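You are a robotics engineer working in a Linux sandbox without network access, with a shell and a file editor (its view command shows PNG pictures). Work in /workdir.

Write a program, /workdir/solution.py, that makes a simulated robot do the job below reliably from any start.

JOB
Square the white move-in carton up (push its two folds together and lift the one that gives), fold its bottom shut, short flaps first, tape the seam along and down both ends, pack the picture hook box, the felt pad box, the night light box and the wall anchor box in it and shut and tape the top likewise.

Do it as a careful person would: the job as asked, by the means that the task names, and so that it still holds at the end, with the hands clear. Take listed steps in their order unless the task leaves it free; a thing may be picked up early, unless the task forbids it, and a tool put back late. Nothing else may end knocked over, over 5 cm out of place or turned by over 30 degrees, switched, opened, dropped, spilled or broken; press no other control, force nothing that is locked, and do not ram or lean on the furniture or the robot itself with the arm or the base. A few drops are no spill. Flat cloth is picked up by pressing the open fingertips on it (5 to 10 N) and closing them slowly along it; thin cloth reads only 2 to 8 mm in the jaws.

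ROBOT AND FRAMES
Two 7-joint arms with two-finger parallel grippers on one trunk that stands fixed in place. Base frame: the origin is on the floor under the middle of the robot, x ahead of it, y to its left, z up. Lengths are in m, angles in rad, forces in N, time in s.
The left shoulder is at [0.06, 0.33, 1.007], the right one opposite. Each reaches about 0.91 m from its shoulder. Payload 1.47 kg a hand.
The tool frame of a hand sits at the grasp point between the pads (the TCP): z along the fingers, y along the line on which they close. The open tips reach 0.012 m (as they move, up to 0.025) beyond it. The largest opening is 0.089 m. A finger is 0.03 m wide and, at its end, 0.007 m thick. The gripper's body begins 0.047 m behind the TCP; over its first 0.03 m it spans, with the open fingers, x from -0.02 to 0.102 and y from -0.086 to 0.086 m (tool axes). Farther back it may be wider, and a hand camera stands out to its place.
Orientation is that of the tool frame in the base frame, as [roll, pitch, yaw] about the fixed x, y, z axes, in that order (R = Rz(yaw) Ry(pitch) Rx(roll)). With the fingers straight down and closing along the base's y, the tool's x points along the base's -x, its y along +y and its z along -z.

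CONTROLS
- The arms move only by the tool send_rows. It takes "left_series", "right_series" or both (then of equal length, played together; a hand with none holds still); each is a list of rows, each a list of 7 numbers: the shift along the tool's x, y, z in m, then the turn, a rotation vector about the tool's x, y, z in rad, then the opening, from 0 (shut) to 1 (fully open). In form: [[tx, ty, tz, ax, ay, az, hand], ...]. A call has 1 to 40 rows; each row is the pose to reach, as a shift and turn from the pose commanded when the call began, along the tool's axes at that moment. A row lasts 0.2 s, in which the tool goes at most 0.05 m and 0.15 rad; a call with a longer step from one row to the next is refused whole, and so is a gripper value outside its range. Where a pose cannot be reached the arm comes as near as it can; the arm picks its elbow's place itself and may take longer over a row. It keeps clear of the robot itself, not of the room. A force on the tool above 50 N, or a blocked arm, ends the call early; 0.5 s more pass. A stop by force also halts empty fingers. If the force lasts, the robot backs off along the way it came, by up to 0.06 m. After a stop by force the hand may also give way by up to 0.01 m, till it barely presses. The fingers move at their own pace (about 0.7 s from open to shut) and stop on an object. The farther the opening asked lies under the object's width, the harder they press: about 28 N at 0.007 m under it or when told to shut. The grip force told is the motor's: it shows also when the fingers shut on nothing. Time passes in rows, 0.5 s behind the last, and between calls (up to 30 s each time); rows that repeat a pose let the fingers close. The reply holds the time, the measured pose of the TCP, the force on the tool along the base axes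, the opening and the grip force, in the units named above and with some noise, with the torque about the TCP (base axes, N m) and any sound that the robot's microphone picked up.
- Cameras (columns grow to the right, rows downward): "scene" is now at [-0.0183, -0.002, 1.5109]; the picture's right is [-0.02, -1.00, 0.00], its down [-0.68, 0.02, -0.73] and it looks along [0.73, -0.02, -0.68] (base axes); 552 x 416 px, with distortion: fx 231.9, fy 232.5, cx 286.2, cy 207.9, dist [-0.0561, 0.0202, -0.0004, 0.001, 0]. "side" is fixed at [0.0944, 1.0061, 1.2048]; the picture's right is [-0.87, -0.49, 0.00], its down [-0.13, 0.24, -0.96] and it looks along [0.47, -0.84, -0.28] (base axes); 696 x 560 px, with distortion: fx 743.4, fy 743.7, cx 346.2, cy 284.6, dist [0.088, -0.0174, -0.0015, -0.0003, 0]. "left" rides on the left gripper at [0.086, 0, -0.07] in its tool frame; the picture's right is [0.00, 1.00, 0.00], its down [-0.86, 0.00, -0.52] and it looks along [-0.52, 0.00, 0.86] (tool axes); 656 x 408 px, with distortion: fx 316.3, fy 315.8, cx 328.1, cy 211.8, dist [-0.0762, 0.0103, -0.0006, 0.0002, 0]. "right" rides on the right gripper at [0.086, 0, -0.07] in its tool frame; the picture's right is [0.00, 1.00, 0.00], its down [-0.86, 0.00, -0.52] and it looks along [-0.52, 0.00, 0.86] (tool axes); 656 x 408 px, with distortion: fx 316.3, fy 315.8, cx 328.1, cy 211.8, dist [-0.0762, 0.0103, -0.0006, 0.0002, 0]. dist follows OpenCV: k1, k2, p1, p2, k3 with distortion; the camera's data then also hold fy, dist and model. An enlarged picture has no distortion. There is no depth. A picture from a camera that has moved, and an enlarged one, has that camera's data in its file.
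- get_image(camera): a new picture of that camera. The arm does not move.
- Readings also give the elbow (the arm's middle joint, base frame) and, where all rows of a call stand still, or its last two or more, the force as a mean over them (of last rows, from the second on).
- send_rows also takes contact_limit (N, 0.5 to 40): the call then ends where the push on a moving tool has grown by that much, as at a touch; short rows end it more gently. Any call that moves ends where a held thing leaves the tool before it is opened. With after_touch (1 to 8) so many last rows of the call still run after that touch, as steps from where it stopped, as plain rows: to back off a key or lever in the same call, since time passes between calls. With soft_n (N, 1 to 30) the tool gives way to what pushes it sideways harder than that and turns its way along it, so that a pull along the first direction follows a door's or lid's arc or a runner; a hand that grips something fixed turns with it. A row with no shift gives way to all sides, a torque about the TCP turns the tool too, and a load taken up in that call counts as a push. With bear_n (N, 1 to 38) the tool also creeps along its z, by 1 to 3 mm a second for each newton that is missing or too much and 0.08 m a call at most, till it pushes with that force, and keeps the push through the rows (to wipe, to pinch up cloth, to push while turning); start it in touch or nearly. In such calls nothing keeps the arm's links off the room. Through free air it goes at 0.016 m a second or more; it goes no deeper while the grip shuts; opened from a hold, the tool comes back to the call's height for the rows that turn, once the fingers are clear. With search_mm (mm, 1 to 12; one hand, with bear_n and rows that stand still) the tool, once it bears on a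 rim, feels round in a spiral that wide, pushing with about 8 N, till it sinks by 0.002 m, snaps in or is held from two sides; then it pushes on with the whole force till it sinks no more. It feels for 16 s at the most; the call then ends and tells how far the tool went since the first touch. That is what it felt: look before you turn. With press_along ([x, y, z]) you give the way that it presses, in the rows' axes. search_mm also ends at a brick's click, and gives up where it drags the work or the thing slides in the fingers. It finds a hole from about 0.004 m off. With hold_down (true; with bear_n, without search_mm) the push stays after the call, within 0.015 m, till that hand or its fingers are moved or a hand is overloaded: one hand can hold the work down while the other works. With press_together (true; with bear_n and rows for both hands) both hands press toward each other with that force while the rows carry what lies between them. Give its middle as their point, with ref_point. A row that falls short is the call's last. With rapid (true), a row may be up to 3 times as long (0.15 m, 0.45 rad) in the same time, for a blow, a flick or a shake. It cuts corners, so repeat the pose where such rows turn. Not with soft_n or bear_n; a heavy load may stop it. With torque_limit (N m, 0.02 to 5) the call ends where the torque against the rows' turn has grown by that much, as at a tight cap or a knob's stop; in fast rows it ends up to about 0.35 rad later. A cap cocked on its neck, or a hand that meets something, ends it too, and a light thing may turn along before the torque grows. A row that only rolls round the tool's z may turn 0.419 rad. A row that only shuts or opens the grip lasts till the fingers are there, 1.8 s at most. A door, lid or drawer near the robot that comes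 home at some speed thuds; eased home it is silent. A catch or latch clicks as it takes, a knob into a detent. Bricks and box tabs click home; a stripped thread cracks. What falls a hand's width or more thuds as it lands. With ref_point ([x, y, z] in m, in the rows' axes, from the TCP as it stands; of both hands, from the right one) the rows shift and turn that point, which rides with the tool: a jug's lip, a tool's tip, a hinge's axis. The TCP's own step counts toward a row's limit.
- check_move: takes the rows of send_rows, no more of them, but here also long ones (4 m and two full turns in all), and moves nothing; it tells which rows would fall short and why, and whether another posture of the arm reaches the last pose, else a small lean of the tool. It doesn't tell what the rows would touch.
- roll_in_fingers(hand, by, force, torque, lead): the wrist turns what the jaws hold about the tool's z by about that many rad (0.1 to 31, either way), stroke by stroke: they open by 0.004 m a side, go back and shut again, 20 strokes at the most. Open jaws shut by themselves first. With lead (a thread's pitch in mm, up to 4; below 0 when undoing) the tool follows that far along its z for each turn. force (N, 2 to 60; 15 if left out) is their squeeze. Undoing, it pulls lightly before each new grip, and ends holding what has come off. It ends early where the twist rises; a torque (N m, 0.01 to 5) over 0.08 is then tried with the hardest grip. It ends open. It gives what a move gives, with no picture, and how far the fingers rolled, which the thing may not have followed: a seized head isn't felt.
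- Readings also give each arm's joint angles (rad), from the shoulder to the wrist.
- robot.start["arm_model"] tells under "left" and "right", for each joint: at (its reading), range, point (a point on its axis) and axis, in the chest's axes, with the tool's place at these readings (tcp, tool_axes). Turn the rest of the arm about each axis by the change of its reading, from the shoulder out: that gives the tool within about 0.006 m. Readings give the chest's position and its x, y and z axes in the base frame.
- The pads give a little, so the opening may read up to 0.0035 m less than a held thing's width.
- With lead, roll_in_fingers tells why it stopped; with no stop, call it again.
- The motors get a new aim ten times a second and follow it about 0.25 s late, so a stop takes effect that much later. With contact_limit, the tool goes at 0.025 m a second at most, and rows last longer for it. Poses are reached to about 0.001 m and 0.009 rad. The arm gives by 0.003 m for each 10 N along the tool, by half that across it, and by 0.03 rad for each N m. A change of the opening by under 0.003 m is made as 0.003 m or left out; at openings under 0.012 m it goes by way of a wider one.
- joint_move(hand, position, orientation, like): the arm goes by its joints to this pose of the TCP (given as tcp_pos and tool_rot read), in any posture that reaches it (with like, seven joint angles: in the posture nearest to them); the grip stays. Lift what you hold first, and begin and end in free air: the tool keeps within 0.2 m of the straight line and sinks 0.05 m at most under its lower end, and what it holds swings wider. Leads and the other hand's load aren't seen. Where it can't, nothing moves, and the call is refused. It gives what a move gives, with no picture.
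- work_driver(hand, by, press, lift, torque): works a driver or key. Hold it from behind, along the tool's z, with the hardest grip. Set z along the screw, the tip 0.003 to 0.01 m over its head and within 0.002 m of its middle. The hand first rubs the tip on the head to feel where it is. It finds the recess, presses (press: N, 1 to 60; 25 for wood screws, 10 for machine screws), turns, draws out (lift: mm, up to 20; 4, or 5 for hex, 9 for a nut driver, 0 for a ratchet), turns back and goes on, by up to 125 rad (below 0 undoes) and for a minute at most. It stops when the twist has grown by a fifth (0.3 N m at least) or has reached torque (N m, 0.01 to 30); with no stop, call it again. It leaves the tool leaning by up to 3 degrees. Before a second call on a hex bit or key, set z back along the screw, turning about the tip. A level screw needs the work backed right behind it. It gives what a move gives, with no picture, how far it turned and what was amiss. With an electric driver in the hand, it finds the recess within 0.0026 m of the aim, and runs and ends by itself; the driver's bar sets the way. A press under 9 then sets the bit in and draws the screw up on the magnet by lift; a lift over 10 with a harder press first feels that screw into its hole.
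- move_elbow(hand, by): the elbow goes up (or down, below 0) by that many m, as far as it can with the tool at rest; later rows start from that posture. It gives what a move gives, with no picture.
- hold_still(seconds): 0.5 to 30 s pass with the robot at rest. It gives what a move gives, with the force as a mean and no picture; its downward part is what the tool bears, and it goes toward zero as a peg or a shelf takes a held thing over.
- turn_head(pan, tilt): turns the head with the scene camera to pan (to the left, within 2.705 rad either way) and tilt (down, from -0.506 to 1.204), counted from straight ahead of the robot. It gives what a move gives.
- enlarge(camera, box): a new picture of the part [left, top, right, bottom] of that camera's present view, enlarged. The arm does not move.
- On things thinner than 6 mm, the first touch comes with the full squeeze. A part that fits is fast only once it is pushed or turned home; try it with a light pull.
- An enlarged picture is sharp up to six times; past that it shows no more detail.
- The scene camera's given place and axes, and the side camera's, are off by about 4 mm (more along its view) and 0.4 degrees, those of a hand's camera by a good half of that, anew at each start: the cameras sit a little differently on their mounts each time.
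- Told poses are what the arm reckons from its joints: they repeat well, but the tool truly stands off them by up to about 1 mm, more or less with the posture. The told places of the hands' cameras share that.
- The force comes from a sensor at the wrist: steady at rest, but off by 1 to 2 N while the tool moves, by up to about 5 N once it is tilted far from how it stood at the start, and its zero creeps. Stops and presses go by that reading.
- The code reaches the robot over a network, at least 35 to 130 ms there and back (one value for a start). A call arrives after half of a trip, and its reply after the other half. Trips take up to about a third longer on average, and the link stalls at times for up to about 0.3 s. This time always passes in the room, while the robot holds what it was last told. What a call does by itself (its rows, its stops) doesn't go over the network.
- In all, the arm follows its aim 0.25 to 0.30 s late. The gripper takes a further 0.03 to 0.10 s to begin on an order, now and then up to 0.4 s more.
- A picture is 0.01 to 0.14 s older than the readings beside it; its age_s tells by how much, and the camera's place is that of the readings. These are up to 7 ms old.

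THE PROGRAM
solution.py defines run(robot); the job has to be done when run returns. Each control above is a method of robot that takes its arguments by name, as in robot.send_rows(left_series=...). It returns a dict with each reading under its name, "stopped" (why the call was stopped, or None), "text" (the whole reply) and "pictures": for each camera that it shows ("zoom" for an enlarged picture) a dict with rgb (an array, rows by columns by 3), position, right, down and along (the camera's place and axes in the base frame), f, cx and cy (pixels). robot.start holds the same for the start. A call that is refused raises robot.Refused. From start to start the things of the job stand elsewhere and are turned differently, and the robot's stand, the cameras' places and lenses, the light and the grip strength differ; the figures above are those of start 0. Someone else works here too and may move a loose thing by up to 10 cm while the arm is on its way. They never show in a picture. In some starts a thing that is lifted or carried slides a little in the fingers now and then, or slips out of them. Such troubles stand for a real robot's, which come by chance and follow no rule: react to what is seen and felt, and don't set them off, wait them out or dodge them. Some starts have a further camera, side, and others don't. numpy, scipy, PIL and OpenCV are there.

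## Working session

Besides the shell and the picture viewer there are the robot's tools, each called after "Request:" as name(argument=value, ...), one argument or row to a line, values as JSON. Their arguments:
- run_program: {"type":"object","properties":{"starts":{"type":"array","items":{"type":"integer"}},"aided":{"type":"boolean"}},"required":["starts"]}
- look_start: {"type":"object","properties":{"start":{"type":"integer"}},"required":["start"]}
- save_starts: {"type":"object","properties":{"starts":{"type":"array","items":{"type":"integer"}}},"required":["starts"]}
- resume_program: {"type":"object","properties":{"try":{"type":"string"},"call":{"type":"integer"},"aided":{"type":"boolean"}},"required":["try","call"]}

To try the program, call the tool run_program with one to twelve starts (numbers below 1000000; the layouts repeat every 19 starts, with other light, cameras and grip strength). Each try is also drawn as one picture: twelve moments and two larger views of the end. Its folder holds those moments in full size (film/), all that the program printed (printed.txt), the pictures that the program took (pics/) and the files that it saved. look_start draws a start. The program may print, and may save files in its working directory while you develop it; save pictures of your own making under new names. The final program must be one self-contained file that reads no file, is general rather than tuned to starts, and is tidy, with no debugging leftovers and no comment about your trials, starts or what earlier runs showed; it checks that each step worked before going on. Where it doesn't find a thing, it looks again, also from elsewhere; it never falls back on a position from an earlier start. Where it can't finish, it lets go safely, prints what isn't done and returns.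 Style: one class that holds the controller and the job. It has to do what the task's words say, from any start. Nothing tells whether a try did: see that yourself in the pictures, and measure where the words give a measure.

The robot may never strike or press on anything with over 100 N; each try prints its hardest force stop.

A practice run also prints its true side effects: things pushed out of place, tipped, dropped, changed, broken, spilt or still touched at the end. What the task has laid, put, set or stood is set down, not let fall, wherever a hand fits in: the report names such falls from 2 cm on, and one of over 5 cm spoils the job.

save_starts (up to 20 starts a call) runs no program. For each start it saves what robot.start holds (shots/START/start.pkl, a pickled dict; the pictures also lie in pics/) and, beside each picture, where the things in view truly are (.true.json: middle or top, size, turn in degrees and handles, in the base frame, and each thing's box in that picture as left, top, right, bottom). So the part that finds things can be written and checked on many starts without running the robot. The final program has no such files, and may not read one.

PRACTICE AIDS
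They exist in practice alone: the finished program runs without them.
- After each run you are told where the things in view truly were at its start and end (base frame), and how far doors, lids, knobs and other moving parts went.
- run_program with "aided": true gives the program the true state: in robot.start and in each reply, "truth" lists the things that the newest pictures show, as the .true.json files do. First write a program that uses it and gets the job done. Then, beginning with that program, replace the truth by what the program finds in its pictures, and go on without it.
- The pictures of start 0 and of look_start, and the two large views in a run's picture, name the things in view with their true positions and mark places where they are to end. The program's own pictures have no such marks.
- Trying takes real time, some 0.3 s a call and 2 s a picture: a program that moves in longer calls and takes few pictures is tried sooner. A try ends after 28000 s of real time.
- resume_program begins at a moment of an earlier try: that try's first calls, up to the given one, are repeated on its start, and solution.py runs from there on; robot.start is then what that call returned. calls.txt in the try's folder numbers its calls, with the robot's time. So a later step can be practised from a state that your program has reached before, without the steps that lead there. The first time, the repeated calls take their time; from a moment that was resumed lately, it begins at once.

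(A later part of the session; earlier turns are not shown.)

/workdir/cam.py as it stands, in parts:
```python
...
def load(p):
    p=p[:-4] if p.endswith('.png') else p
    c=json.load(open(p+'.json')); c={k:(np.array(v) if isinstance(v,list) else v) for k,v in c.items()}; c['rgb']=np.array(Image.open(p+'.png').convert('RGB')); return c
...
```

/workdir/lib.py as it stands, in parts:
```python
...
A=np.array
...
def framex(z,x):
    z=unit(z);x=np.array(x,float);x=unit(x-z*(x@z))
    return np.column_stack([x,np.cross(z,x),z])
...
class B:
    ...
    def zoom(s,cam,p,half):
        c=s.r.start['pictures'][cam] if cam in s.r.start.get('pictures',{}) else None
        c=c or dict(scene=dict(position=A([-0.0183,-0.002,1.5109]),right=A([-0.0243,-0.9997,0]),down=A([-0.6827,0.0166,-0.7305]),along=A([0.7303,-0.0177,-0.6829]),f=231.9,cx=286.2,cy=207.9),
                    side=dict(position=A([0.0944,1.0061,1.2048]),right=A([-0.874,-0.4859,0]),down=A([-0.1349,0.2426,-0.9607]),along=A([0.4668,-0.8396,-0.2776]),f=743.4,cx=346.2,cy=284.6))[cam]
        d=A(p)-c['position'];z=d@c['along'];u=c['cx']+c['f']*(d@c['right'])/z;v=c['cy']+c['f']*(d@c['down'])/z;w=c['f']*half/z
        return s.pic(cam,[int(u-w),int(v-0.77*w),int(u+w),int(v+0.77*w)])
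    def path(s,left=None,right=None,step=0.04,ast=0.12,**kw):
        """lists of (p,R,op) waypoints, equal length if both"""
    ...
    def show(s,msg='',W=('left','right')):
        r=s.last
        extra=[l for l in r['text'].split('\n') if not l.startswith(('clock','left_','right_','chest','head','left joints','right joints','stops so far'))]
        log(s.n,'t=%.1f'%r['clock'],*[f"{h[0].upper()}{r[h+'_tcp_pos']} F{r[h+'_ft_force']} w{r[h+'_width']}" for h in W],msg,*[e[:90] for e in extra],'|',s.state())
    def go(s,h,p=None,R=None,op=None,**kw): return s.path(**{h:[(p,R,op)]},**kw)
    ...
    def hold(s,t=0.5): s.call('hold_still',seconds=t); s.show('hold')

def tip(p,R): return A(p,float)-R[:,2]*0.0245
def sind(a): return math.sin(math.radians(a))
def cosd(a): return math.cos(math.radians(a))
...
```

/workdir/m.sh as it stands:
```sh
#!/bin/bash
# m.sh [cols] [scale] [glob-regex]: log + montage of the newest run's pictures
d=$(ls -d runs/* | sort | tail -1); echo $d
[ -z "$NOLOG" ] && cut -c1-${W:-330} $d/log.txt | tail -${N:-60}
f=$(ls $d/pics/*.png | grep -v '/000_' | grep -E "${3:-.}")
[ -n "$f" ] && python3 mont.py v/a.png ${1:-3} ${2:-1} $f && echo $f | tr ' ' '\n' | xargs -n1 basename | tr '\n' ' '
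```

```bash
cd /workdir; cat kin.py plan.py cam.py mont.py; cat shots/1/pics/*scene*.true.json | head -c 3000
```

```text
import numpy as np, pickle
from scipy.spatial.transform import Rotation as Rot
st=pickle.load(open('/workdir/shots/0/start.pkl','rb'))
def rotm(a,t):
    K=np.array([[0,-a[2],a[1]],[a[2],0,-a[0]],[-a[1],a[0],0]]); return np.eye(3)+np.sin(t)*K+(1-np.cos(t))*K@K
class Arm:
    def __init__(s,h):
        m=st['arm_model'][h]; c=np.array(st['chest position'])
        s.q0=np.array(m['at']);s.rng=np.array(m['range']);s.pt=np.array(m['point'])+c;s.ax=np.array(m['axis']);s.ax/=np.linalg.norm(s.ax,axis=1)[:,None]
        s.tcp=np.array(m['tcp'])+c;s.R=np.array(m['tool_axes']).T
    def fk(s,q):
        R=np.eye(3);t=np.zeros(3);P=[];Z=[]
        for i in range(7):
            P.append(R@s.pt[i]+t);Z.append(R@s.ax[i])
            Ri=rotm(s.ax[i],q[i]-s.q0[i]); t=t+R@(s.pt[i]-Ri@s.pt[i]);R=R@Ri
        return R@s.tcp+t,R@s.R,np.array(P),np.array(Z)
    def ik(s,p,R,q=None,it=80):
        q=s.q0.copy() if q is None else np.array(q,float)
        for _ in range(it):
            x,M,P,Z=s.fk(q); e=np.r_[p-x,0.3*Rot.from_matrix(R@M.T).as_rotvec()]
            if np.linalg.norm(e)<2e-4: break
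            J=np.vstack([np.cross(Z,x-P).T,0.3*Z.T])
            dq=J.T@np.linalg.solve(J@J.T+1e-4*np.eye(6),e); dq*=min(1,0.3/max(1e-9,abs(dq).max()))
            q=np.clip(q+dq,s.rng[:,0]+0.02,s.rng[:,1]-0.02)
        return q,np.linalg.norm(e)
ARM={h:Arm(h) for h in('left','right')}
if __name__=='__main__':
    np.set_printoptions(precision=3,suppress=True)
    for h in ARM:
        print(h,ARM[h].fk(np.zeros(7)))
    print(ARM['left'].fk([0.532, -0.351, -0.497, 2.108, -0.168, 1.347, -3.044])[0])
from kin import *
from lib import *
def margin(a,q): return np.minimum(q-a.rng[:,0],a.rng[:,1]-q).min()
def iknull(a,p,R,q,it=30,gain=0.1):
    q=np.array(q,float); mid=a.rng.mean(1); span=(a.rng[:,1]-a.rng[:,0])/2
    for k in range(it):
        x,M,P,Z=a.fk(q); e=np.r_[p-x,0.3*Rot.from_matrix(R@M.T).as_rotvec()]
        J=np.vstack([np.cross(Z,x-P).T,0.3*Z.T]); Ji=J.T@np.linalg.inv(J@J.T+1e-5*np.eye(6))
        g=-((q-mid)/span)**5/span; g=g+0.6*np.cross(Z,P[3]-P)[:,2]*(np.arange(7)<3)
        dq=Ji@e+(gain if k<it-4 else 0)*(np.eye(7)-Ji@J)@g; dq*=min(1,0.3/max(1e-9,abs(dq).max()))
        q=np.clip(q+dq,a.rng[:,0]+0.01,a.rng[:,1]-0.01)
    x,M,P,Z=a.fk(q); return q,np.linalg.norm(np.r_[p-x,0.3*Rot.from_matrix(R@M.T).as_rotvec()])
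def postures(h,p,R,n=16,seed=0):
    a=ARM[h]; rs=np.random.RandomState(seed); out=[]
    for k in range(n):
        q=A([rs.uniform(-1.5,1.5),rs.uniform(0,1),rs.uniform(-1,1),rs.uniform(1,2.3),rs.uniform(-2.5,2.5),rs.uniform(-1,1.8),rs.uniform(-2.5,2.5)])
        q,e=iknull(a,p,R,q,60,0.5)
        if e<1e-3 and not any(abs(q-o).max()<0.5 for o in out): out.append(q)
    return out
def dense(W,step=0.03,ast=0.12):
    o=[W[0]]
    for (p0,R0),(p1,R1) in zip(W,W[1:]):
        rv=Rot.from_matrix(R0.T@R1).as_rotvec(); n=max(1,int(max(np.linalg.norm(A(p1)-p0)/step,np.linalg.norm(rv)/ast)))
        o+=[(A(p0)+(A(p1)-p0)*k/n,R0@Rot.from_rotvec(rv*k/n).as_matrix()) for k in range(1,n+1)]
    return o
def follow(h,W,n=16,verbose=True):
    a=ARM[h]; res=[]
    for q0 in postures(h,*W[0],n=n):
        q=q0; Q=[]; E=0
        for p,R in dense(W):
            q,e=iknull(a,p,R,q,8); Q.append(q); E=max(E,e)
        Q=A(Q); m=min(margin(a,q) for q in Q); ez=min(a.fk(q)[2][3][2] for q in Q[::3])
        res.append((E,m,q0,q,ez,abs(np.diff(Q,axis=0)).max() if len(Q)>1 else 0))
        if verbose: print(h,'err %.4f margin %.2f elbowz %.2f maxstep %.2f'%(E,m,ez,res[-1][5]),np.round(q0,2),'->',np.round(q,2))
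    return res
import numpy as np, json, cv2
from PIL import Image
def load(p):
    p=p[:-4] if p.endswith('.png') else p
    c=json.load(open(p+'.json')); c={k:(np.array(v) if isinstance(v,list) else v) for k,v in c.items()}; c['rgb']=np.array(Image.open(p+'.png').convert('RGB')); return c
def proj(c,P):
    d=np.asarray(P,float)-c['position']; z=d@c['along']; x=d@c['right']/z; y=d@c['down']/z
    if 'dist' in c:
        k1,k2,p1,p2,k3=c['dist']; r=x*x+y*y; s=1+k1*r+k2*r*r+k3*r**3
        x,y=x*s+2*p1*x*y+p2*(r+2*x*x),y*s+p1*(r+2*y*y)+2*p2*x*y
    return np.stack([c['cx']+c['f']*x,c['cy']+c.get('fy',c['f'])*y],-1)
def ray(c,u,v):
    K=np.array([[c['f'],0,c['cx']],[0,c.get('fy',c['f']),c['cy']],[0,0,1]])
    x,y=cv2.undistortPoints(np.array([[[u,v]]],float),K,np.array(c.get('dist',np.zeros(5)),float))[0,0]
    d=c['along']+x*c['right']+y*c['down']; return d/np.linalg.norm(d)
def hit(c,u,v,z):
    d=ray(c,u,v); return c['position']+d*(z-c['position'][2])/d[2]
def tri(*obs):
    M=np.zeros((3,3));b=np.zeros(3)
    for c,u,v in obs:
        d=ray(c,u,v);Q=np.eye(3)-np.outer(d,d);M+=Q;b+=Q@c['position']
    return np.linalg.solve(M,b)
def ortho(c,z,x0,x1,y0,y1,res=0.0005,grid=0.01):
    # image: up=+x, left=+y
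    xs=np.arange(x1,x0,-res);ys=np.arange(y1,y0,-res)
    X,Y=np.meshgrid(xs,ys,indexing='ij');uv=proj(c,np.stack([X,Y,np.full_like(X,z)],-1)).astype(np.float32)
    im=cv2.remap(c['rgb'],uv[...,0],uv[...,1],cv2.INTER_CUBIC)
    if grid:
        for x in np.arange(np.ceil(x0/grid),x1/grid)*grid:
            r=int((x1-x)/res); cv2.putText(im,'%.2f'%x,(0,r),0,0.35,(255,255,0),1)
            for y in np.arange(np.ceil(y0/grid),y1/grid)*grid: cv2.circle(im,(int((y1-y)/res),r),1,(0,255,0),-1)
        for y in np.arange(np.ceil(y0/grid),y1/grid)[::2]*grid: cv2.putText(im,'%.2f'%y,(int((y1-y)/res)-18,12),0,0.35,(255,255,0),1)
    return im
import sys
from PIL import Image
def mont(files,out,cols,scale=1.0,crop=None):
    ims=[Image.open(f).convert('RGB') for f in files]
    if crop: ims=[i.crop(crop) for i in ims]
    ims=[i.resize((int(i.width*scale),int(i.height*scale)),Image.LANCZOS) for i in ims]
    w=max(i.width for i in ims);h=max(i.height for i in ims)
    rows=(len(ims)+cols-1)//cols
    M=Image.new('RGB',(w*cols,h*rows))
    for k,i in enumerate(ims): M.paste(i,((k%cols)*w,(k//cols)*h))
    M.save(out)
if __name__=='__main__':
    mont(sys.argv[4:],sys.argv[1],int(sys.argv[2]),float(sys.argv[3]))
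{"time_s": 0.0, "things": [{"name": "picture hook box", "centre": [0.652, 0.213, 0.766], "size": [0.082, 0.052, 0.034], "yaw": -79.0, "tilt": 0, "foot_top_z": [0.749, 0.783], "box": [208, 187, 235, 208]}, {"name": "white move-in carton inside", "top": [0.545, -0.23, 0.818], "size": [0.208, 0.138], "yaw": -90.0}, {"name": "felt pad box", "centre": [0.674, 0.099, 0.763], "size": [0.084, 0.048, 0.028], "yaw": -79.0, "tilt": 0, "foot_top_z": [0.749, 0.777], "box": [243, 183, 269, 202]}, {"name": "night light box", "centre": [0.75, 0.233, 0.768], "size": [0.078, 0.056, 0.038], "yaw": -79.0, "tilt": 0, "foot_top_z": [0.749, 0.787], "box": [207, 166, 232, 187]}, {"name": "wall anchor box", "centre": [0.772, 0.119, 0.765], "size": [0.08, 0.05, 0.033], "yaw": -79.0, "tilt": 0, "foot_top_z": [0.749, 0.782], "box": [239, 163, 264, 182]}, {"name": "white move-in carton left bottom flap", "centre": [0.505, -0.195, 0.748], "handles": [[0.475, -0.219, 0.749]], "moves": "turns", "axis": [0.0, -1.0, 0.03], "pivot": [0.543, -0.195, 0.748], "now": 0.0, "shut_open": [90.0, 0.0], "box": [324, 224, 374, 246]}, {"name": "white move-in carton front bottom flap", "centre": [0.501, -0.23, 0.742], "handles": [[0.471, -0.194, 0.742]], "moves": "turns", "axis": [0.0, 1.0, 0.0], "pivot": [0.539, -0.23, 0.742], "now": 0.0, "shut_open": [90.0, 0.0], "box": [324, 227, 397, 248]}, {"name": "white move-in carton left wall", "centre": [0.59, -0.195, 0.748], "moves": "turns", "axis": [-1.0, 0.0, 0.0], "pivot": [0.59, -0.27, 0.749], "now": 2.0, "shut_open": [90.0, 0.0], "box": [320, 202, 370, 226]}, {"name": "white move-in carton back bottom flap", "centre": [0.501, -0.38, 0.751], "handles": [[0.471, -0.416, 0.751]], "moves": "turns", "axis": [0.0, -1.0, 0.0], "pivot": [0.539, -0.38, 0.751], "now": 0.0, "shut_open":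 [90.0, 0.0], "box": [371, 224, 446, 246]}, {"name": "white move-in carton right bottom flap", "centre": [0.505, -0.415, 0.744], "handles": [[0.475, -0.391, 0.744]], "moves": "turns", "axis": [0.0, 1.0, -0.03], "pivot": [0.543, -0.415, 0.744], "now": -0.0, "shut_open": [90.0, 0.0]}, {"name": "white move-in carton back wall", "centre": [0.59, -0.38, 0.751], "moves": "turns", "axis": [-1.0, 0.0, 0.0], "pivot": [0.59, -0.49, 0.749], "now": 178.0, "shut_open": [90.0, 0.0], "box": [364, 200, 438, 226]}, {"name": "white move-in carton left top flap", "centre": [0.675, -0.195, 0.748], "handles": [[0.705, -0.195, 0.748]], "moves": "turns", "axis": [0.0, 1.0, -0.03], "pivot": [0.637, -0.195, 0.748], "now": 0.0, "shut_open": [90.0, 0.0], "box": [319, 186, 363, 204]}, {"name": "white move-in carton front top flap", "centre": [0.679, -0.23, 0.742], "handles": [[0.709, -0.23, 0.742]], "moves": "turns", "axis": [0.0, -1.0, 0.0], "pivot": [0.641, -0.23, 0.742], "now": 0.0, "shut_open": [90.0, 0.0], "box": [319, 187, 365, 202]}, {"name": "white move-in carton right wall", "centre": [0.59, -0.415, 0.744], "moves": "turns", "axis": [-1.0, 0.0, 0.0], "pivot": [0.59, -0.34, 0.743], "now": 2.0
```

View /workdir/start0/pics/000_side.png

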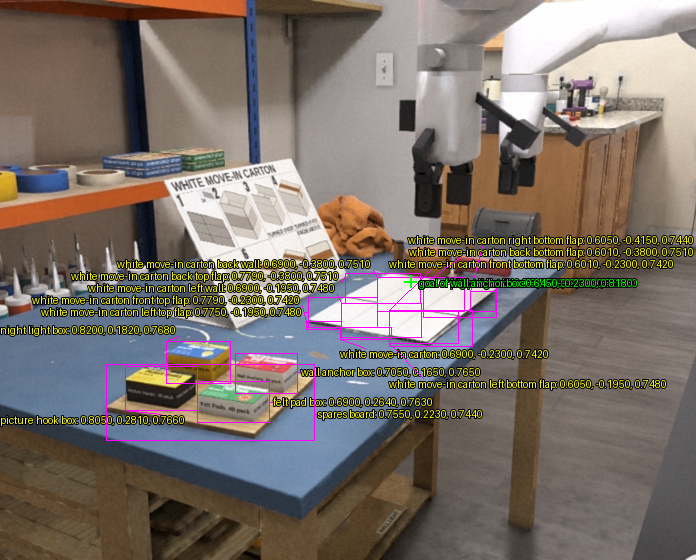

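```bash
cd /workdir; ls v runs/011_start1 runs/011_start1/pics runs/005_start1; python3 -c "
import json
for t in json.load(open('shots/1/pics/000_scene.true.json'))['things']: print(t)
" | cut -c1-330; cat runs/011_start1/printed.txt | head
```

```text
runs/005_start1:
calls.txt
film
film.png
log.txt
pics
printed.txt
solution.py
truths.pkl

runs/011_start1:
calls.txt
film
film.png
log.txt
pics
printed.txt
solution.py
truths.pkl

runs/011_start1/pics:
096_zoom.json
096_zoom.png
106_zoom.json
106_zoom.png

v:
a.png
scenes.png
{'name': 'picture hook box', 'centre': [0.652, 0.213, 0.766], 'size': [0.082, 0.052, 0.034], 'yaw': -79.0, 'tilt': 0, 'foot_top_z': [0.749, 0.783], 'box': [208, 187, 235, 208]}
{'name': 'white move-in carton inside', 'top': [0.545, -0.23, 0.818], 'size': [0.208, 0.138], 'yaw': -90.0}
{'name': 'felt pad box', 'centre': [0.674, 0.099, 0.763], 'size': [0.084, 0.048, 0.028], 'yaw': -79.0, 'tilt': 0, 'foot_top_z': [0.749, 0.777], 'box': [243, 183, 269, 202]}
{'name': 'night light box', 'centre': [0.75, 0.233, 0.768], 'size': [0.078, 0.056, 0.038], 'yaw': -79.0, 'tilt': 0, 'foot_top_z': [0.749, 0.787], 'box': [207, 166, 232, 187]}
{'name': 'wall anchor box', 'centre': [0.772, 0.119, 0.765], 'size': [0.08, 0.05, 0.033], 'yaw': -79.0, 'tilt': 0, 'foot_top_z': [0.749, 0.782], 'box': [239, 163, 264, 182]}
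{'name': 'white move-in carton left bottom flap', 'centre': [0.505, -0.195, 0.748], 'handles': [[0.475, -0.219, 0.749]], 'moves': 'turns', 'axis': [0.0, -1.0, 0.03], 'pivot': [0.543, -0.195, 0.748], 'now': 0.0, 'shut_open': [90.0, 0.0], 'box': [324, 224, 374, 246]}
{'name': 'white move-in carton front bottom flap', 'centre': [0.501, -0.23, 0.742], 'handles': [[0.471, -0.194, 0.742]], 'moves': 'turns', 'axis': [0.0, 1.0, 0.0], 'pivot': [0.539, -0.23, 0.742], 'now': 0.0, 'shut_open': [90.0, 0.0], 'box': [324, 227, 397, 248]}
{'name': 'white move-in carton left wall', 'centre': [0.59, -0.195, 0.748], 'moves': 'turns', 'axis': [-1.0, 0.0, 0.0], 'pivot': [0.59, -0.27, 0.749], 'now': 2.0, 'shut_open': [90.0, 0.0], 'box': [320, 202, 370, 226]}
{'name': 'white move-in carton back bottom flap', 'centre': [0.501, -0.38, 0.751], 'handles': [[0.471, -0.416, 0.751]], 'moves': 'turns', 'axis': [0.0, -1.0, 0.0], 'pivot': [0.539, -0.38, 0.751], 'now': 0.0, 'shut_open': [90.0, 0.0], 'box': [371, 224, 446, 246]}
{'name': 'white move-in carton right bottom flap', 'centre': [0.505, -0.415, 0.744], 'handles': [[0.475, -0.391, 0.744]], 'moves': 'turns', 'axis': [0.0, 1.0, -0.03], 'pivot': [0.543, -0.415, 0.744], 'now': -0.0, 'shut_open': [90.0, 0.0]}
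{'name': 'white move-in carton back wall', 'centre': [0.59, -0.38, 0.751], 'moves': 'turns', 'axis': [-1.0, 0.0, 0.0], 'pivot': [0.59, -0.49, 0.749], 'now': 178.0, 'shut_open': [90.0, 0.0], 'box': [364, 200, 438, 226]}
{'name': 'white move-in carton left top flap', 'centre': [0.675, -0.195, 0.748], 'handles': [[0.705, -0.195, 0.748]], 'moves': 'turns', 'axis': [0.0, 1.0, -0.03], 'pivot': [0.637, -0.195, 0.748], 'now': 0.0, 'shut_open': [90.0, 0.0], 'box': [319, 186, 363, 204]}
{'name': 'white move-in carton front top flap', 'centre': [0.679, -0.23, 0.742], 'handles': [[0.709, -0.23, 0.742]], 'moves': 'turns', 'axis': [0.0, -1.0, 0.0], 'pivot': [0.641, -0.23, 0.742], 'now': 0.0, 'shut_open': [90.0, 0.0], 'box': [319, 187, 365, 202]}
{'name': 'white move-in carton right wall', 'centre': [0.59, -0.415, 0.744], 'moves': 'turns', 'axis': [-1.0, 0.0, 0.0], 'pivot': [0.59, -0.34, 0.743], 'now': 2.0, 'shut_open': [90.0, 0.0]}
{'name': 'white move-in carton back top flap', 'centre': [0.679, -0.38, 0.751], 'handles': [[0.709, -0.38, 0.751]], 'moves': 'turns', 'axis': [0.0, 1.0, 0.0], 'pivot': [0.641, -0.38, 0.751], 'now': 0.0, 'shut_open': [90.0, 0.0], 'box': [362, 184, 427, 201]}
{'name': 'white move-in carton right top flap', 'centre': [0.675, -0.415, 0.744], 'handles': [[0.705, -0.415, 0.744]], 'moves': 'turns', 'axis': [0.0, -1.0, 0.03], 'pivot': [0.637, -0.415, 0.744], 'now': -0.0, 'shut_open': [90.0, 0.0]}
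Traceback (most recent call last):
  File "solution.py", line 124, in run
    stroke(0.60,-0.197,0.76,0,0.008,0.06)
    ~~~~~~^^^^^^^^^^^^^^^^^^^^^^^^^^^^^^^
  File "solution.py", line 115, in stroke
    b.go('right',*pose([x,y,0.75],lean),contact_limit=3,step=0.002)
```

```bash
cd /workdir; ls runs/002_start0/pics runs/003_start12/pics runs/008_start1/pics runs/009_start1/pics runs/010_start1/pics | grep -v json; python3 -c "
import pickle
s=pickle.load(open('shots/12/start.pkl','rb')); print(s.keys()); print(s['text'])
import json
for t in json.load(open('shots/12/pics/000_scene.true.json'))['things']:
    if 'carton' not in t['name'] or 'leaf' in t['name']: print(t)
"
```

```text
runs/002_start0/pics:
000_left.png
000_right.png
000_scene.png
000_side.png
003_scene.png
004_zoom.png
006_right.png
008_right.png
011_right.png
012_zoom.png

runs/003_start12/pics:
000_left.png
000_right.png
000_scene.png
000_side.png
002_right.png
005_right.png
006_zoom.png
009_right.png
010_zoom.png
012_right.png
013_zoom.png

runs/008_start1/pics:
000_left.png
000_right.png
000_scene.png
000_side.png
002_right.png
008_right.png
012_zoom.png

runs/009_start1/pics:
027_zoom.png
035_zoom.png
039_zoom.png
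040_right.png

runs/010_start1/pics:
042_right.png
056_zoom.png
065_zoom.png
075_zoom.png
085_zoom.png
095_zoom.png
dict_keys(['stopped', 'text', 'clock', 'left_tcp_pos', 'left_tool_rot', 'left_ft_force', 'left_wrist_torque', 'left_width', 'left_finger_force', 'left_joint angles', 'left_elbow', 'right_tcp_pos', 'right_tool_rot', 'right_ft_force', 'right_wrist_torque', 'right_width', 'right_finger_force', 'right_joint angles', 'right_elbow', 'chest position', 'chest axes', 'head pan, tilt', 'pictures', 'arm_model'])
clock: 0.0
left_tcp_pos: [0.4903, 0.6153, 0.9854]
left_tool_rot: [3.14, 0.0, -3.141]
left_ft_force: [0.0, 0.0, 0.0]
left_wrist_torque: [0.0, 0.0, 0.0]
left_width: 0.0889
left_finger_force: 0.0
left_joint angles: [-0.117, 0.162, -0.504, 1.813, 0.084, 1.187, 2.494]
left_elbow: [0.1489, 0.366, 1.289]
right_tcp_pos: [0.466, -0.3587, 1.0368]
right_tool_rot: [-3.141, -0.002, -3.142]
right_ft_force: [0.0, 0.0, 0.0]
right_wrist_torque: [0.0, 0.0, 0.0]
right_width: 0.0889
right_finger_force: 0.1
right_joint angles: [-1.164, -0.44, 0.913, 2.079, 0.351, 1.356, 2.763]
right_elbow: [0.0599, -0.226, 1.286]
chest position: [0.0001, -0.0001, 1.007]
chest axes: [[1.0, 0.0, 0.0], [0.0, 1.0, 0.0], [0.0, 0.0, 1.0]]
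head pan, tilt: [-0.065, 0.829]
{'name': 'picture hook box', 'centre': [0.62, 0.228, 0.766], 'size': [0.082, 0.052, 0.034], 'yaw': -90.0, 'tilt': 0, 'foot_top_z': [0.749, 0.783], 'box': [205, 207, 228, 224]}
{'name': 'felt pad box', 'centre': [0.62, 0.112, 0.763], 'size': [0.084, 0.048, 0.028], 'yaw': -90.0, 'tilt': 0, 'foot_top_z': [0.749, 0.777], 'box': [235, 207, 257, 221]}
{'name': 'night light box', 'centre': [0.72, 0.228, 0.768], 'size': [0.078, 0.056, 0.038], 'yaw': -90.0, 'tilt': 0, 'foot_top_z': [0.749, 0.787], 'box': [208, 189, 230, 205]}
{'name': 'wall anchor box', 'centre': [0.72, 0.112, 0.765], 'size': [0.08, 0.05, 0.033], 'yaw': -90.0, 'tilt': 0, 'foot_top_z': [0.749, 0.782], 'box': [237, 189, 257, 204]}
{'name': 'red tape gun', 'centre': [0.62, -0.625, 0.769], 'size': [0.307, 0.125, 0.058], 'yaw': 0.0, 'tilt': 0, 'foot_top_z': [0.74, 0.798], 'handles': [[0.526, -0.642, 0.769]], 'box': [402, 186, 448, 236]}
```

```bash
cd /workdir; python3 mont.py v/a.png 2 1 runs/003_start12/pics/005_right.png runs/003_start12/pics/006_zoom.png runs/003_start12/pics/009_right.png runs/003_start12/pics/010_zoom.png runs/003_start12/pics/012_right.png runs/003_start12/pics/013_zoom.png
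```

```text
(no output)
```

View /workdir/v/a.png

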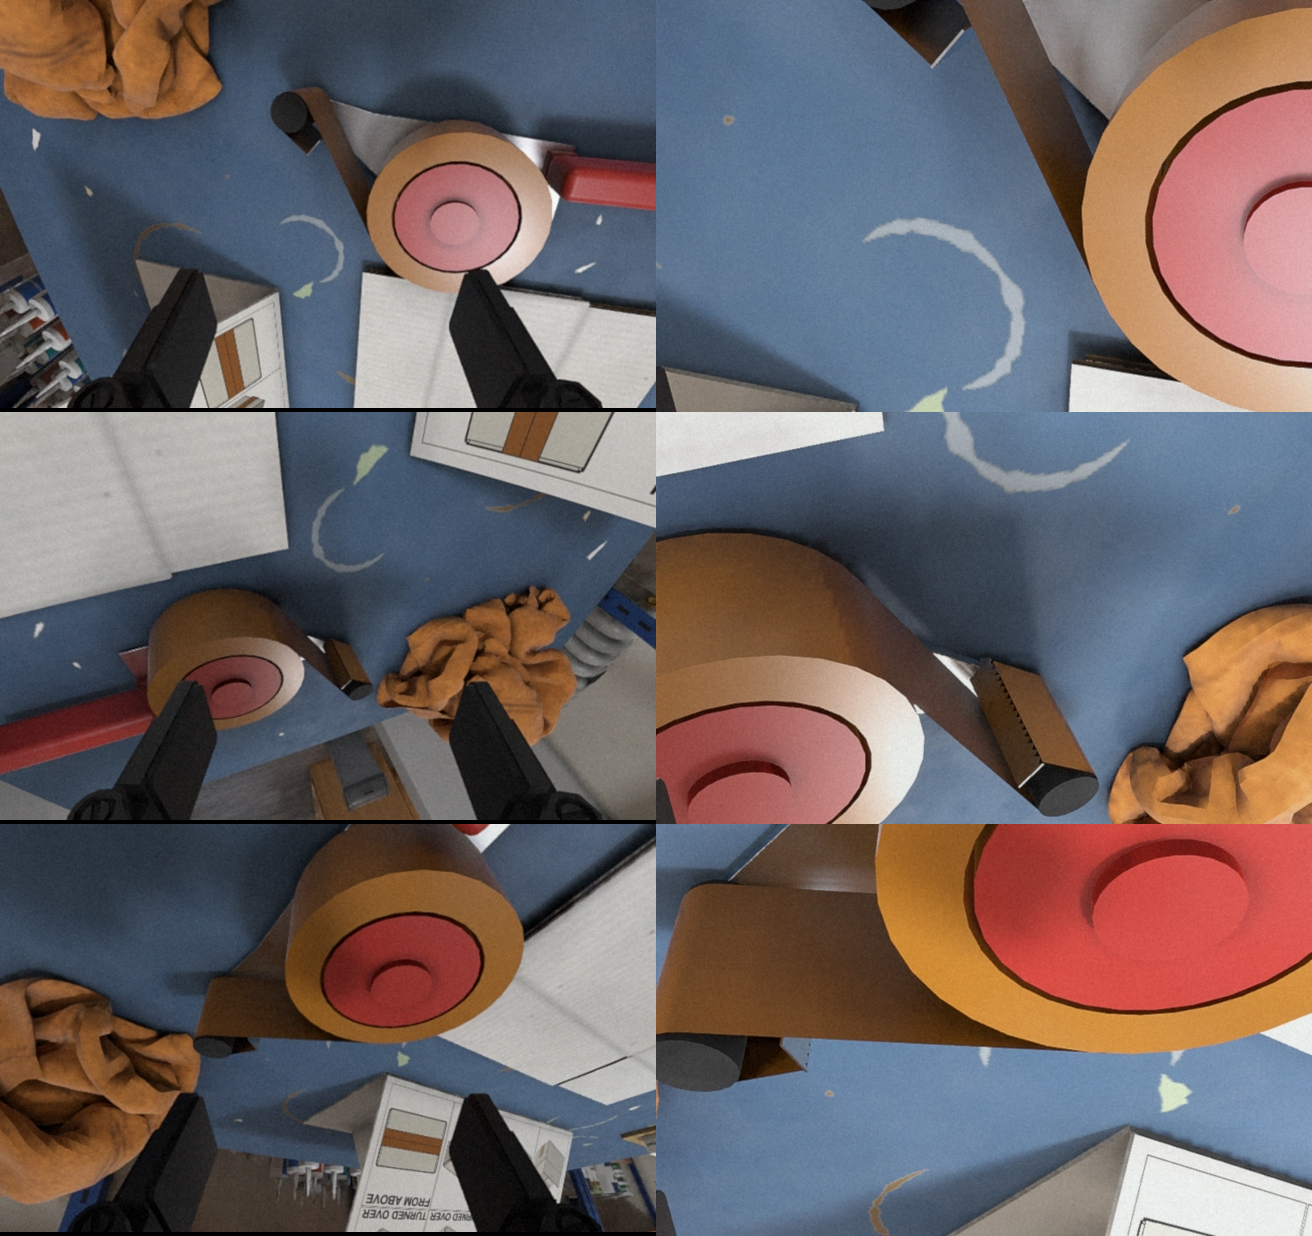

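```bash
cd /workdir; cat > e.py <<'EOF'
def run(robot):
    b=B(robot); b.show()
    b.zoom('side',[0.6,-0.25,0.85],0.3)
    C=b.T['C']; c=A(C['centre']); u=A([cosd(C['yaw']),sind(C['yaw']),0]); h=np.cross(Z,u)
    Rr=framex(-u*sind(45)-Z*cosd(45),h); Rl=framex(u*sind(50)-Z*cosd(50),h)
    def corner(ph): return c+u*(0.11+0.15*cosd(ph))+Z*(0.15*sind(ph)+0.003)
    def notch(ph,back=0.0):
        Cc=corner(ph); k=min(1,cosd(ph)/sind(ph)) if ph<90 else 0
        U=Cc-u*(0.014+0.014*k); m=U+u*0.007-Z*0.007
        return m-Rr[:,2]*(0.024+back)
    for hh in('left','right'):
        p=b.cmd[hh][0].copy(); p[2]=max(p[2],1.0); b.go(hh,p)
    pl=tip(c-u*0.116+Z*0.006,Rl)
    b.path(left=[(pl+Z*0.2-u*0.03,Rl,0),(pl-u*0.02+Z*0.01,),(pl,)],right=[(notch(40,0.04)+Z*0.1,Rr,0.225),(notch(40,0.04),),(notch(40,0.005),)])
    b.zoom('side',[0.6,-0.25,0.85],0.3)
    for a0,a1 in((40,70),(70,90),(90,100)):
        b.path(right=[(notch(a),) for a in range(a0,a1+1,5)])
    b.zoom('side',[0.6,-0.25,0.85],0.3)
    b.go('left',pl-u*0.10+Z*0.06)
    b.go('left',pl-u*0.2+Z*0.15)
    for top in(120,135,150):
        b.path(right=[(notch(a),) for a in range(100,top+1,5)])
        b.zoom('side',[0.6,-0.25,0.85],0.3)
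        b.path(right=[(notch(a),) for a in range(top,99,-5)])
        if top>130:
            b.path(right=[(notch(a),) for a in range(100,69,-5)]+[(notch(60,0.02),)])
            b.hold(2)
            b.path(right=[(notch(a),) for a in range(60,101,5)])
    b.zoom('side',[0.6,-0.25,0.85],0.3)
EOF
cat lib.py e.py > solution.py
```

```text
(no output)
```

Request:
resume_program(
  try="005_start1",
  call=25,
  aided=true,
)

```text
start 1: the program crashed; ended at 46 s after 5 calls; force stops 0; side effects: none; picture: runs/012_start1/film.png
truly, at the start (base frame, m): picture hook box middle [0.652, 0.213, 0.766], turned -79.0 degrees; white move-in carton inside top [0.545, -0.23, 0.818], turned -90.0 degrees; felt pad box middle [0.674, 0.099, 0.763], turned -79.0 degrees; night light box middle [0.75, 0.233, 0.768], turned -79.0 degrees; wall anchor box middle [0.772, 0.119, 0.765], turned -79.0 degrees; white move-in carton left bottom flap middle [0.505, -0.195, 0.748], turned to 0.0 degrees (shut 90.0, open 0.0); white move-in carton front bottom flap middle [0.501, -0.23, 0.742], turned to 0.0 degrees (shut 90.0, open 0.0); white move-in carton left wall middle [0.59, -0.195, 0.748], turned to 2.0 degrees (shut 90.0, open 0.0); white move-in carton back bottom flap middle [0.501, -0.38, 0.751], turned to 0.0 degrees (shut 90.0, open 0.0); white move-in carton right bottom flap middle [0.505, -0.415, 0.744], turned to -0.0 degrees (shut 90.0, open 0.0); white move-in carton back wall middle [0.59, -0.38, 0.751], turned to 178.0 degrees (shut 90.0, open 0.0); white move-in carton left top flap middle [0.675, -0.195, 0.748], turned to 0.0 degrees (shut 90.0, open 0.0); white move-in carton front top flap middle [0.679, -0.23, 0.742], turned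 to 0.0 degrees (shut 90.0, open 0.0); white move-in carton right wall middle [0.59, -0.415, 0.744], turned to 2.0 degrees (shut 90.0, open 0.0); white move-in carton back top flap middle [0.679, -0.38, 0.751], turned to 0.0 degrees (shut 90.0, open 0.0); white move-in carton right top flap middle [0.675, -0.415, 0.744], turned to -0.0 degrees (shut 90.0, open 0.0)
truly, at the end (base frame, m): white move-in carton middle [0.595, -0.226, 0.742], turned -92.0 degrees; picture hook box middle [0.652, 0.213, 0.766], turned -79.0 degrees; white move-in carton inside top [0.551, -0.224, 0.818], turned -92.0 degrees; felt pad box middle [0.674, 0.099, 0.763], turned -79.0 degrees; night light box middle [0.75, 0.233, 0.768], turned -79.0 degrees; wall anchor box middle [0.772, 0.119, 0.765], turned -79.0 degrees; white move-in carton left wall middle [0.597, -0.172, 0.793], turned to 40.0 degrees (shut 90.0, open 0.0); white move-in carton left bottom flap middle [0.512, -0.169, 0.793], turned to 0.0 degrees (shut 90.0, open 0.0); white move-in carton left top flap middle [0.682, -0.175, 0.793], turned to 0.0 degrees (shut 90.0, open 0.0); white move-in carton front bottom flap middle [0.506, -0.223, 0.742], turned to 0.1 degrees (shut 90.0, open 0.0); white move-in carton front top flap middle [0.684, -0.229, 0.742], turned to 0.1 degrees (shut 90.0, open 0.0); white move-in carton back wall middle [0.591, -0.34, 0.842], turned to 140.0 degrees (shut 90.0, open 0.0); white move-in carton back bottom flap middle [0.503, -0.337, 0.842], turned to 0.0 degrees (shut 90.0, open 0.0); white move-in carton right wall middle [0.59, -0.394, 0.791], turned to 40.0 degrees (shut 90.0, open 0.0); white move-in carton back top flap middle [0.68, -0.343, 0.842], turned to 0.0 degrees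 (shut 90.0, open 0.0); white move-in carton right bottom flap middle [0.505, -0.391, 0.79], turned to -0.0 degrees (shut 90.0, open 0.0)
truly, parts that move: white move-in carton left bottom flap turns from 90 (shut) to 0 (open) degrees: 0 at the start, 0 to 0 on the way, 0 at the end; white move-in carton front bottom flap turns from 90 (shut) to 0 (open) degrees: 0 at the start, 0 to 0.1 on the way, 0.1 at the end; white move-in carton left wall turns from 90 (shut) to 0 (open) degrees: 2 at the start, 2 to 40 on the way, 40 at the end; white move-in carton back bottom flap turns from 90 (shut) to 0 (open) degrees: 0 at the start, 0 to 0 on the way, 0 at the end; white move-in carton right bottom flap turns from 90 (shut) to 0 (open) degrees: -0 at the start, -0 to -0 on the way, -0 at the end; white move-in carton back wall turns from 90 (shut) to 0 (open) degrees: 178 at the start, 140 to 178 on the way, 140 at the end; white move-in carton left top flap turns from 90 (shut) to 0 (open) degrees: 0 at the start, 0 to 0 on the way, 0 at the end; white move-in carton front top flap turns from 90 (shut) to 0 (open) degrees: 0 at the start, 0 to 0.1 on the way, 0.1 at the end
Traceback (most recent call last):
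  File "solution.py", line 121, in run
    b.path(left=[(pl+Z*0.2-u*0.03,Rl,0),(pl-u*0.02+Z*0.01,),(pl,)],right=[(notch(40,0.04)+Z*0.1,Rr,0.225),(notch(40,0.04),),(notch(40,0.005),)])
    ~~~~~~^^^^^^^^^^^^^^^^^^^^^^^^^^^^^^^^^^^^^^^^^^^^^^^^^^^^^^^^^^^^^^^^^^^^^^^^^^^^^^^^^^^^^^^^^^^^^^^^^^^^^^^^^^^^^^^^^^^^^^^^^^^^^^^^^^^^^^
  File "solution.py", line 78, in path
    r=s.call('send_rows',**a,**kw)
  File "solution.py", line 39, in call
    r=getattr(s.r,name)(**kw); s.n+=1; s.note(r)
Refused: the rows must be a list of 1 to 40 entries
```

```bash
cd /workdir; ./m.sh 3 0.7
```

```text
runs/012_start1
0 t=42.2 L[0.5911, -0.098, 0.7655] F[-0.2, 0.8, -1.0] w0.0 R[0.5709, -0.4577, 0.9575] F[-0.1, 0.2, 0.0] w0.0  3.62 times; it has an f, cx and cy of its own | C[0.595, -0.226, 0.742]y-92.0t0 lw=40 rw=40
1 pic side
2 t=43.5 L[0.5906, -0.0985, 0.8463] F[-0.3, 0.6, -0.5] w0.0  left OFF 0.1537 0.006 left hand out of reach, approached as far as the arm can: row 3 (row 3: joint 7 at its end | C[0.595, -0.226, 0.742]y-92.0t0 lw=40 rw=40
3 t=44.6 R[0.5711, -0.4565, 1.0] F[-0.1, -0.2, -0.1] w0.0  | C[0.595, -0.226, 0.742]y-92.0t0 lw=40 rw=40
4 t=46.0 L[0.5904, -0.0981, 0.8459] F[-0.3, 0.6, -1.2] w0.0 R[0.5717, -0.4581, 0.9995] F[0.1, 0.1, 0.2] w0.0199  left OFF 0.1001 2.517 right OFF 0.0239 2.380 left hand out of reach, approached as far as the arm can: row 1 (row 1: joint 7 at its end | C[0.595, -0.226, 0.742]y-92.0t0 lw=40 rw=40
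035_zoom.png 036_zoom.png 
```

View /workdir/v/a.png

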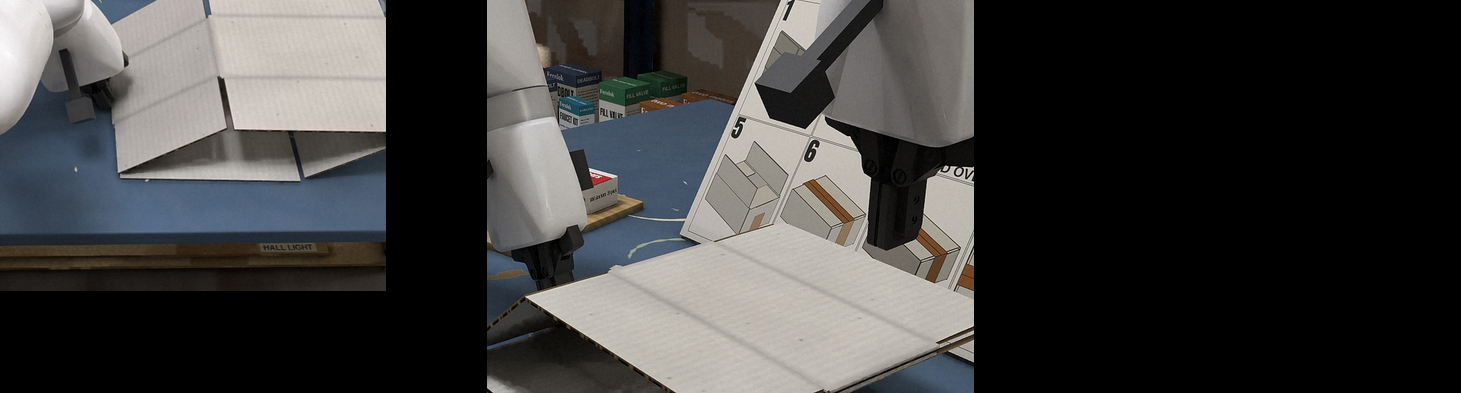

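```bash
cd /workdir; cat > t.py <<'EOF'
import json,glob,pickle,numpy as np
np.set_printoptions(precision=3,suppress=True)
for s in range(19):
    T={}
    for f in glob.glob(f'shots/{s}/pics/*.true.json'):
        for t in json.load(open(f))['things']: T[t['name']]=t
    C=T.get('white move-in carton'); I=T['white move-in carton inside']
    yaw=I['yaw']; u=np.array([np.cos(np.radians(yaw)),np.sin(np.radians(yaw))]); h=np.array([-u[1],u[0]])
    c=np.array(I['top'][:2])+0.045*h
    if s==15: u=-u;h=-h
    mid=c+(0.075 if s!=15 else -0.075)*u
    rel=lambda p:np.array([(np.array(p[:2])-mid)@u,(np.array(p[:2])-mid)@h])
    bx=np.mean([T[n+' box']['centre'][:2] for n in('picture hook','felt pad','night light','wall anchor')],0)
    g=T.get('red tape gun'); L=T.get('carton leaflet')
    st=pickle.load(open(f'shots/{s}/start.pkl','rb'))
    print(s,'mid',mid,yaw,'board',bx,rel(bx),'%.0f'%(T['felt pad box']['yaw']-yaw),'gun',g and (np.array(g['centre'][:2]),rel(g['centre']),g['yaw']-yaw),'leaf',L and (rel(L['centre']),L['yaw']-yaw), np.array(st['left_tcp_pos']),np.array(st['right_tcp_pos']))
print([k for k in T])
print(st['arm_model']['left']['range'])
EOF
python3 t.py | sed 's/array//g'
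```

```text
0 mid [ 0.69  -0.305] -90.0 board [0.755 0.223] [-0.528  0.065] -82 gun None leaf None [0.432 0.168 1.049] [ 0.465 -0.246  1.016]
1 mid [ 0.59  -0.305] -90.0 board [0.712 0.166] [-0.471  0.122] 11 gun None leaf None [0.476 0.636 1.036] [ 0.418 -0.197  1.036]
2 mid [ 0.681 -0.225] -96.0 board [0.664 0.172] [-0.394 -0.059] 152 gun None leaf None [0.42  0.193 1.057] [ 0.42  -0.196  1.035]
3 mid [ 0.611 -0.386] -79.0 board [0.7   0.069] [-0.43   0.174] -12 gun None leaf None [0.462 0.026 1.055] [ 0.461 -0.394  1.016]
4 mid [ 0.591 -0.321] -120.0 board [0.663 0.22 ] [-0.505 -0.209] 229 gun None leaf None [0.468 0.647 1.01 ] [ 0.411 -0.212  1.074]
5 mid [ 0.64  -0.225] -87.0 board [0.799 0.133] [-0.348  0.178] -40 gun None leaf None [0.456 0.661 1.003] [ 0.422 -0.26   1.084]
6 mid [ 0.645 -0.179] -107.0 board [0.577 0.275] [-0.414 -0.198] 90 gun None leaf None [0.362 0.149 1.081] [ 0.44  -0.143  1.058]
7 mid [ 0.625 -0.254] -96.0 board [0.629 0.155] [-0.408 -0.038] 269 gun None leaf None [0.425 0.185 1.017] [ 0.483 -0.227  1.001]
8 mid [ 0.69  -0.255] -90.0 board [0.653 0.233] [-0.488 -0.037] 129 gun None leaf None [0.494 0.205 0.981] [ 0.488 -0.218  0.997]
9 mid [ 0.632 -0.308] -100.0 board [0.637 0.058] [-0.361 -0.059] -75 gun (([ 0.586, -0.562]), ([ 0.259, -0.001]), 107.0) leaf None [0.452 0.101 0.997] [ 0.414 -0.262  1.021]
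10 mid [ 0.635 -0.349] -106.0 board [0.594 0.199] [-0.516 -0.19 ] 184 gun None leaf None [0.603 0.219 0.975] [ 0.488 -0.317  1.001]
11 mid [ 0.59  -0.355] -90.0 board [ 0.598 -0.016] [-0.339  0.007] 11 gun None leaf None [0.463 0.006 1.069] [ 0.423 -0.31   1.043]
12 mid [ 0.59  -0.355] -90.0 board [0.67 0.17] [-0.525  0.08 ] 0 gun (([ 0.62 , -0.625]), ([0.27, 0.03]), 90.0) leaf None [0.49  0.615 0.985] [ 0.466 -0.359  1.037]
13 mid [ 0.6   -0.259] -91.0 board [0.637 0.058] [-0.317  0.032] 270 gun None leaf None [0.378 0.101 1.075] [ 0.415 -0.205  1.075]
14 mid [ 0.625 -0.291] -68.0 board [0.606 0.098] [-0.367  0.128] -66 gun None leaf None [0.44  0.143 1.057] [ 0.493 -0.278  1.029]
15 mid [ 0.709 -0.272] 90.0 board [0.644 0.098] [-0.37  -0.065] -11 gun None leaf None [0.453 0.094 1.046] [ 0.391 -0.248  1.053]
16 mid [ 0.639 -0.145] -79.0 board [0.662 0.286] [-0.419  0.104] 23 gun None leaf None [0.322 0.633 1.015] [ 0.44  -0.143  1.052]
17 mid [ 0.58  -0.242] -69.0 board [0.552 0.229] [-0.45   0.143] 175 gun None leaf None [0.414 0.207 1.083] [ 0.464 -0.244  1.015]
18 mid [ 0.678 -0.249] -83.0 board [0.683 0.121] [-0.367  0.051] 32 gun None leaf None [0.376 0.576 1.071] [ 0.559 -0.308  0.99 ]
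['white move-in carton', 'picture hook box', 'white move-in carton inside', 'felt pad box', 'night light box', 'wall anchor box', 'white move-in carton back bottom flap', 'white move-in carton right bottom flap', 'white move-in carton back wall', 'white move-in carton front bottom flap', 'white move-in carton right wall', 'white move-in carton left bottom flap', 'white move-in carton left wall', 'white move-in carton back top flap', 'white move-in carton right top flap', 'white move-in carton front top flap']
[[-3.05433, 3.05433], [-2.02458, 2.05949], [-3.05433, 3.05433], [-0.05236, 3.15905], [-3.05433, 3.05433], [-1.65806, 3.10669], [-3.05433, 3.05433]]
```

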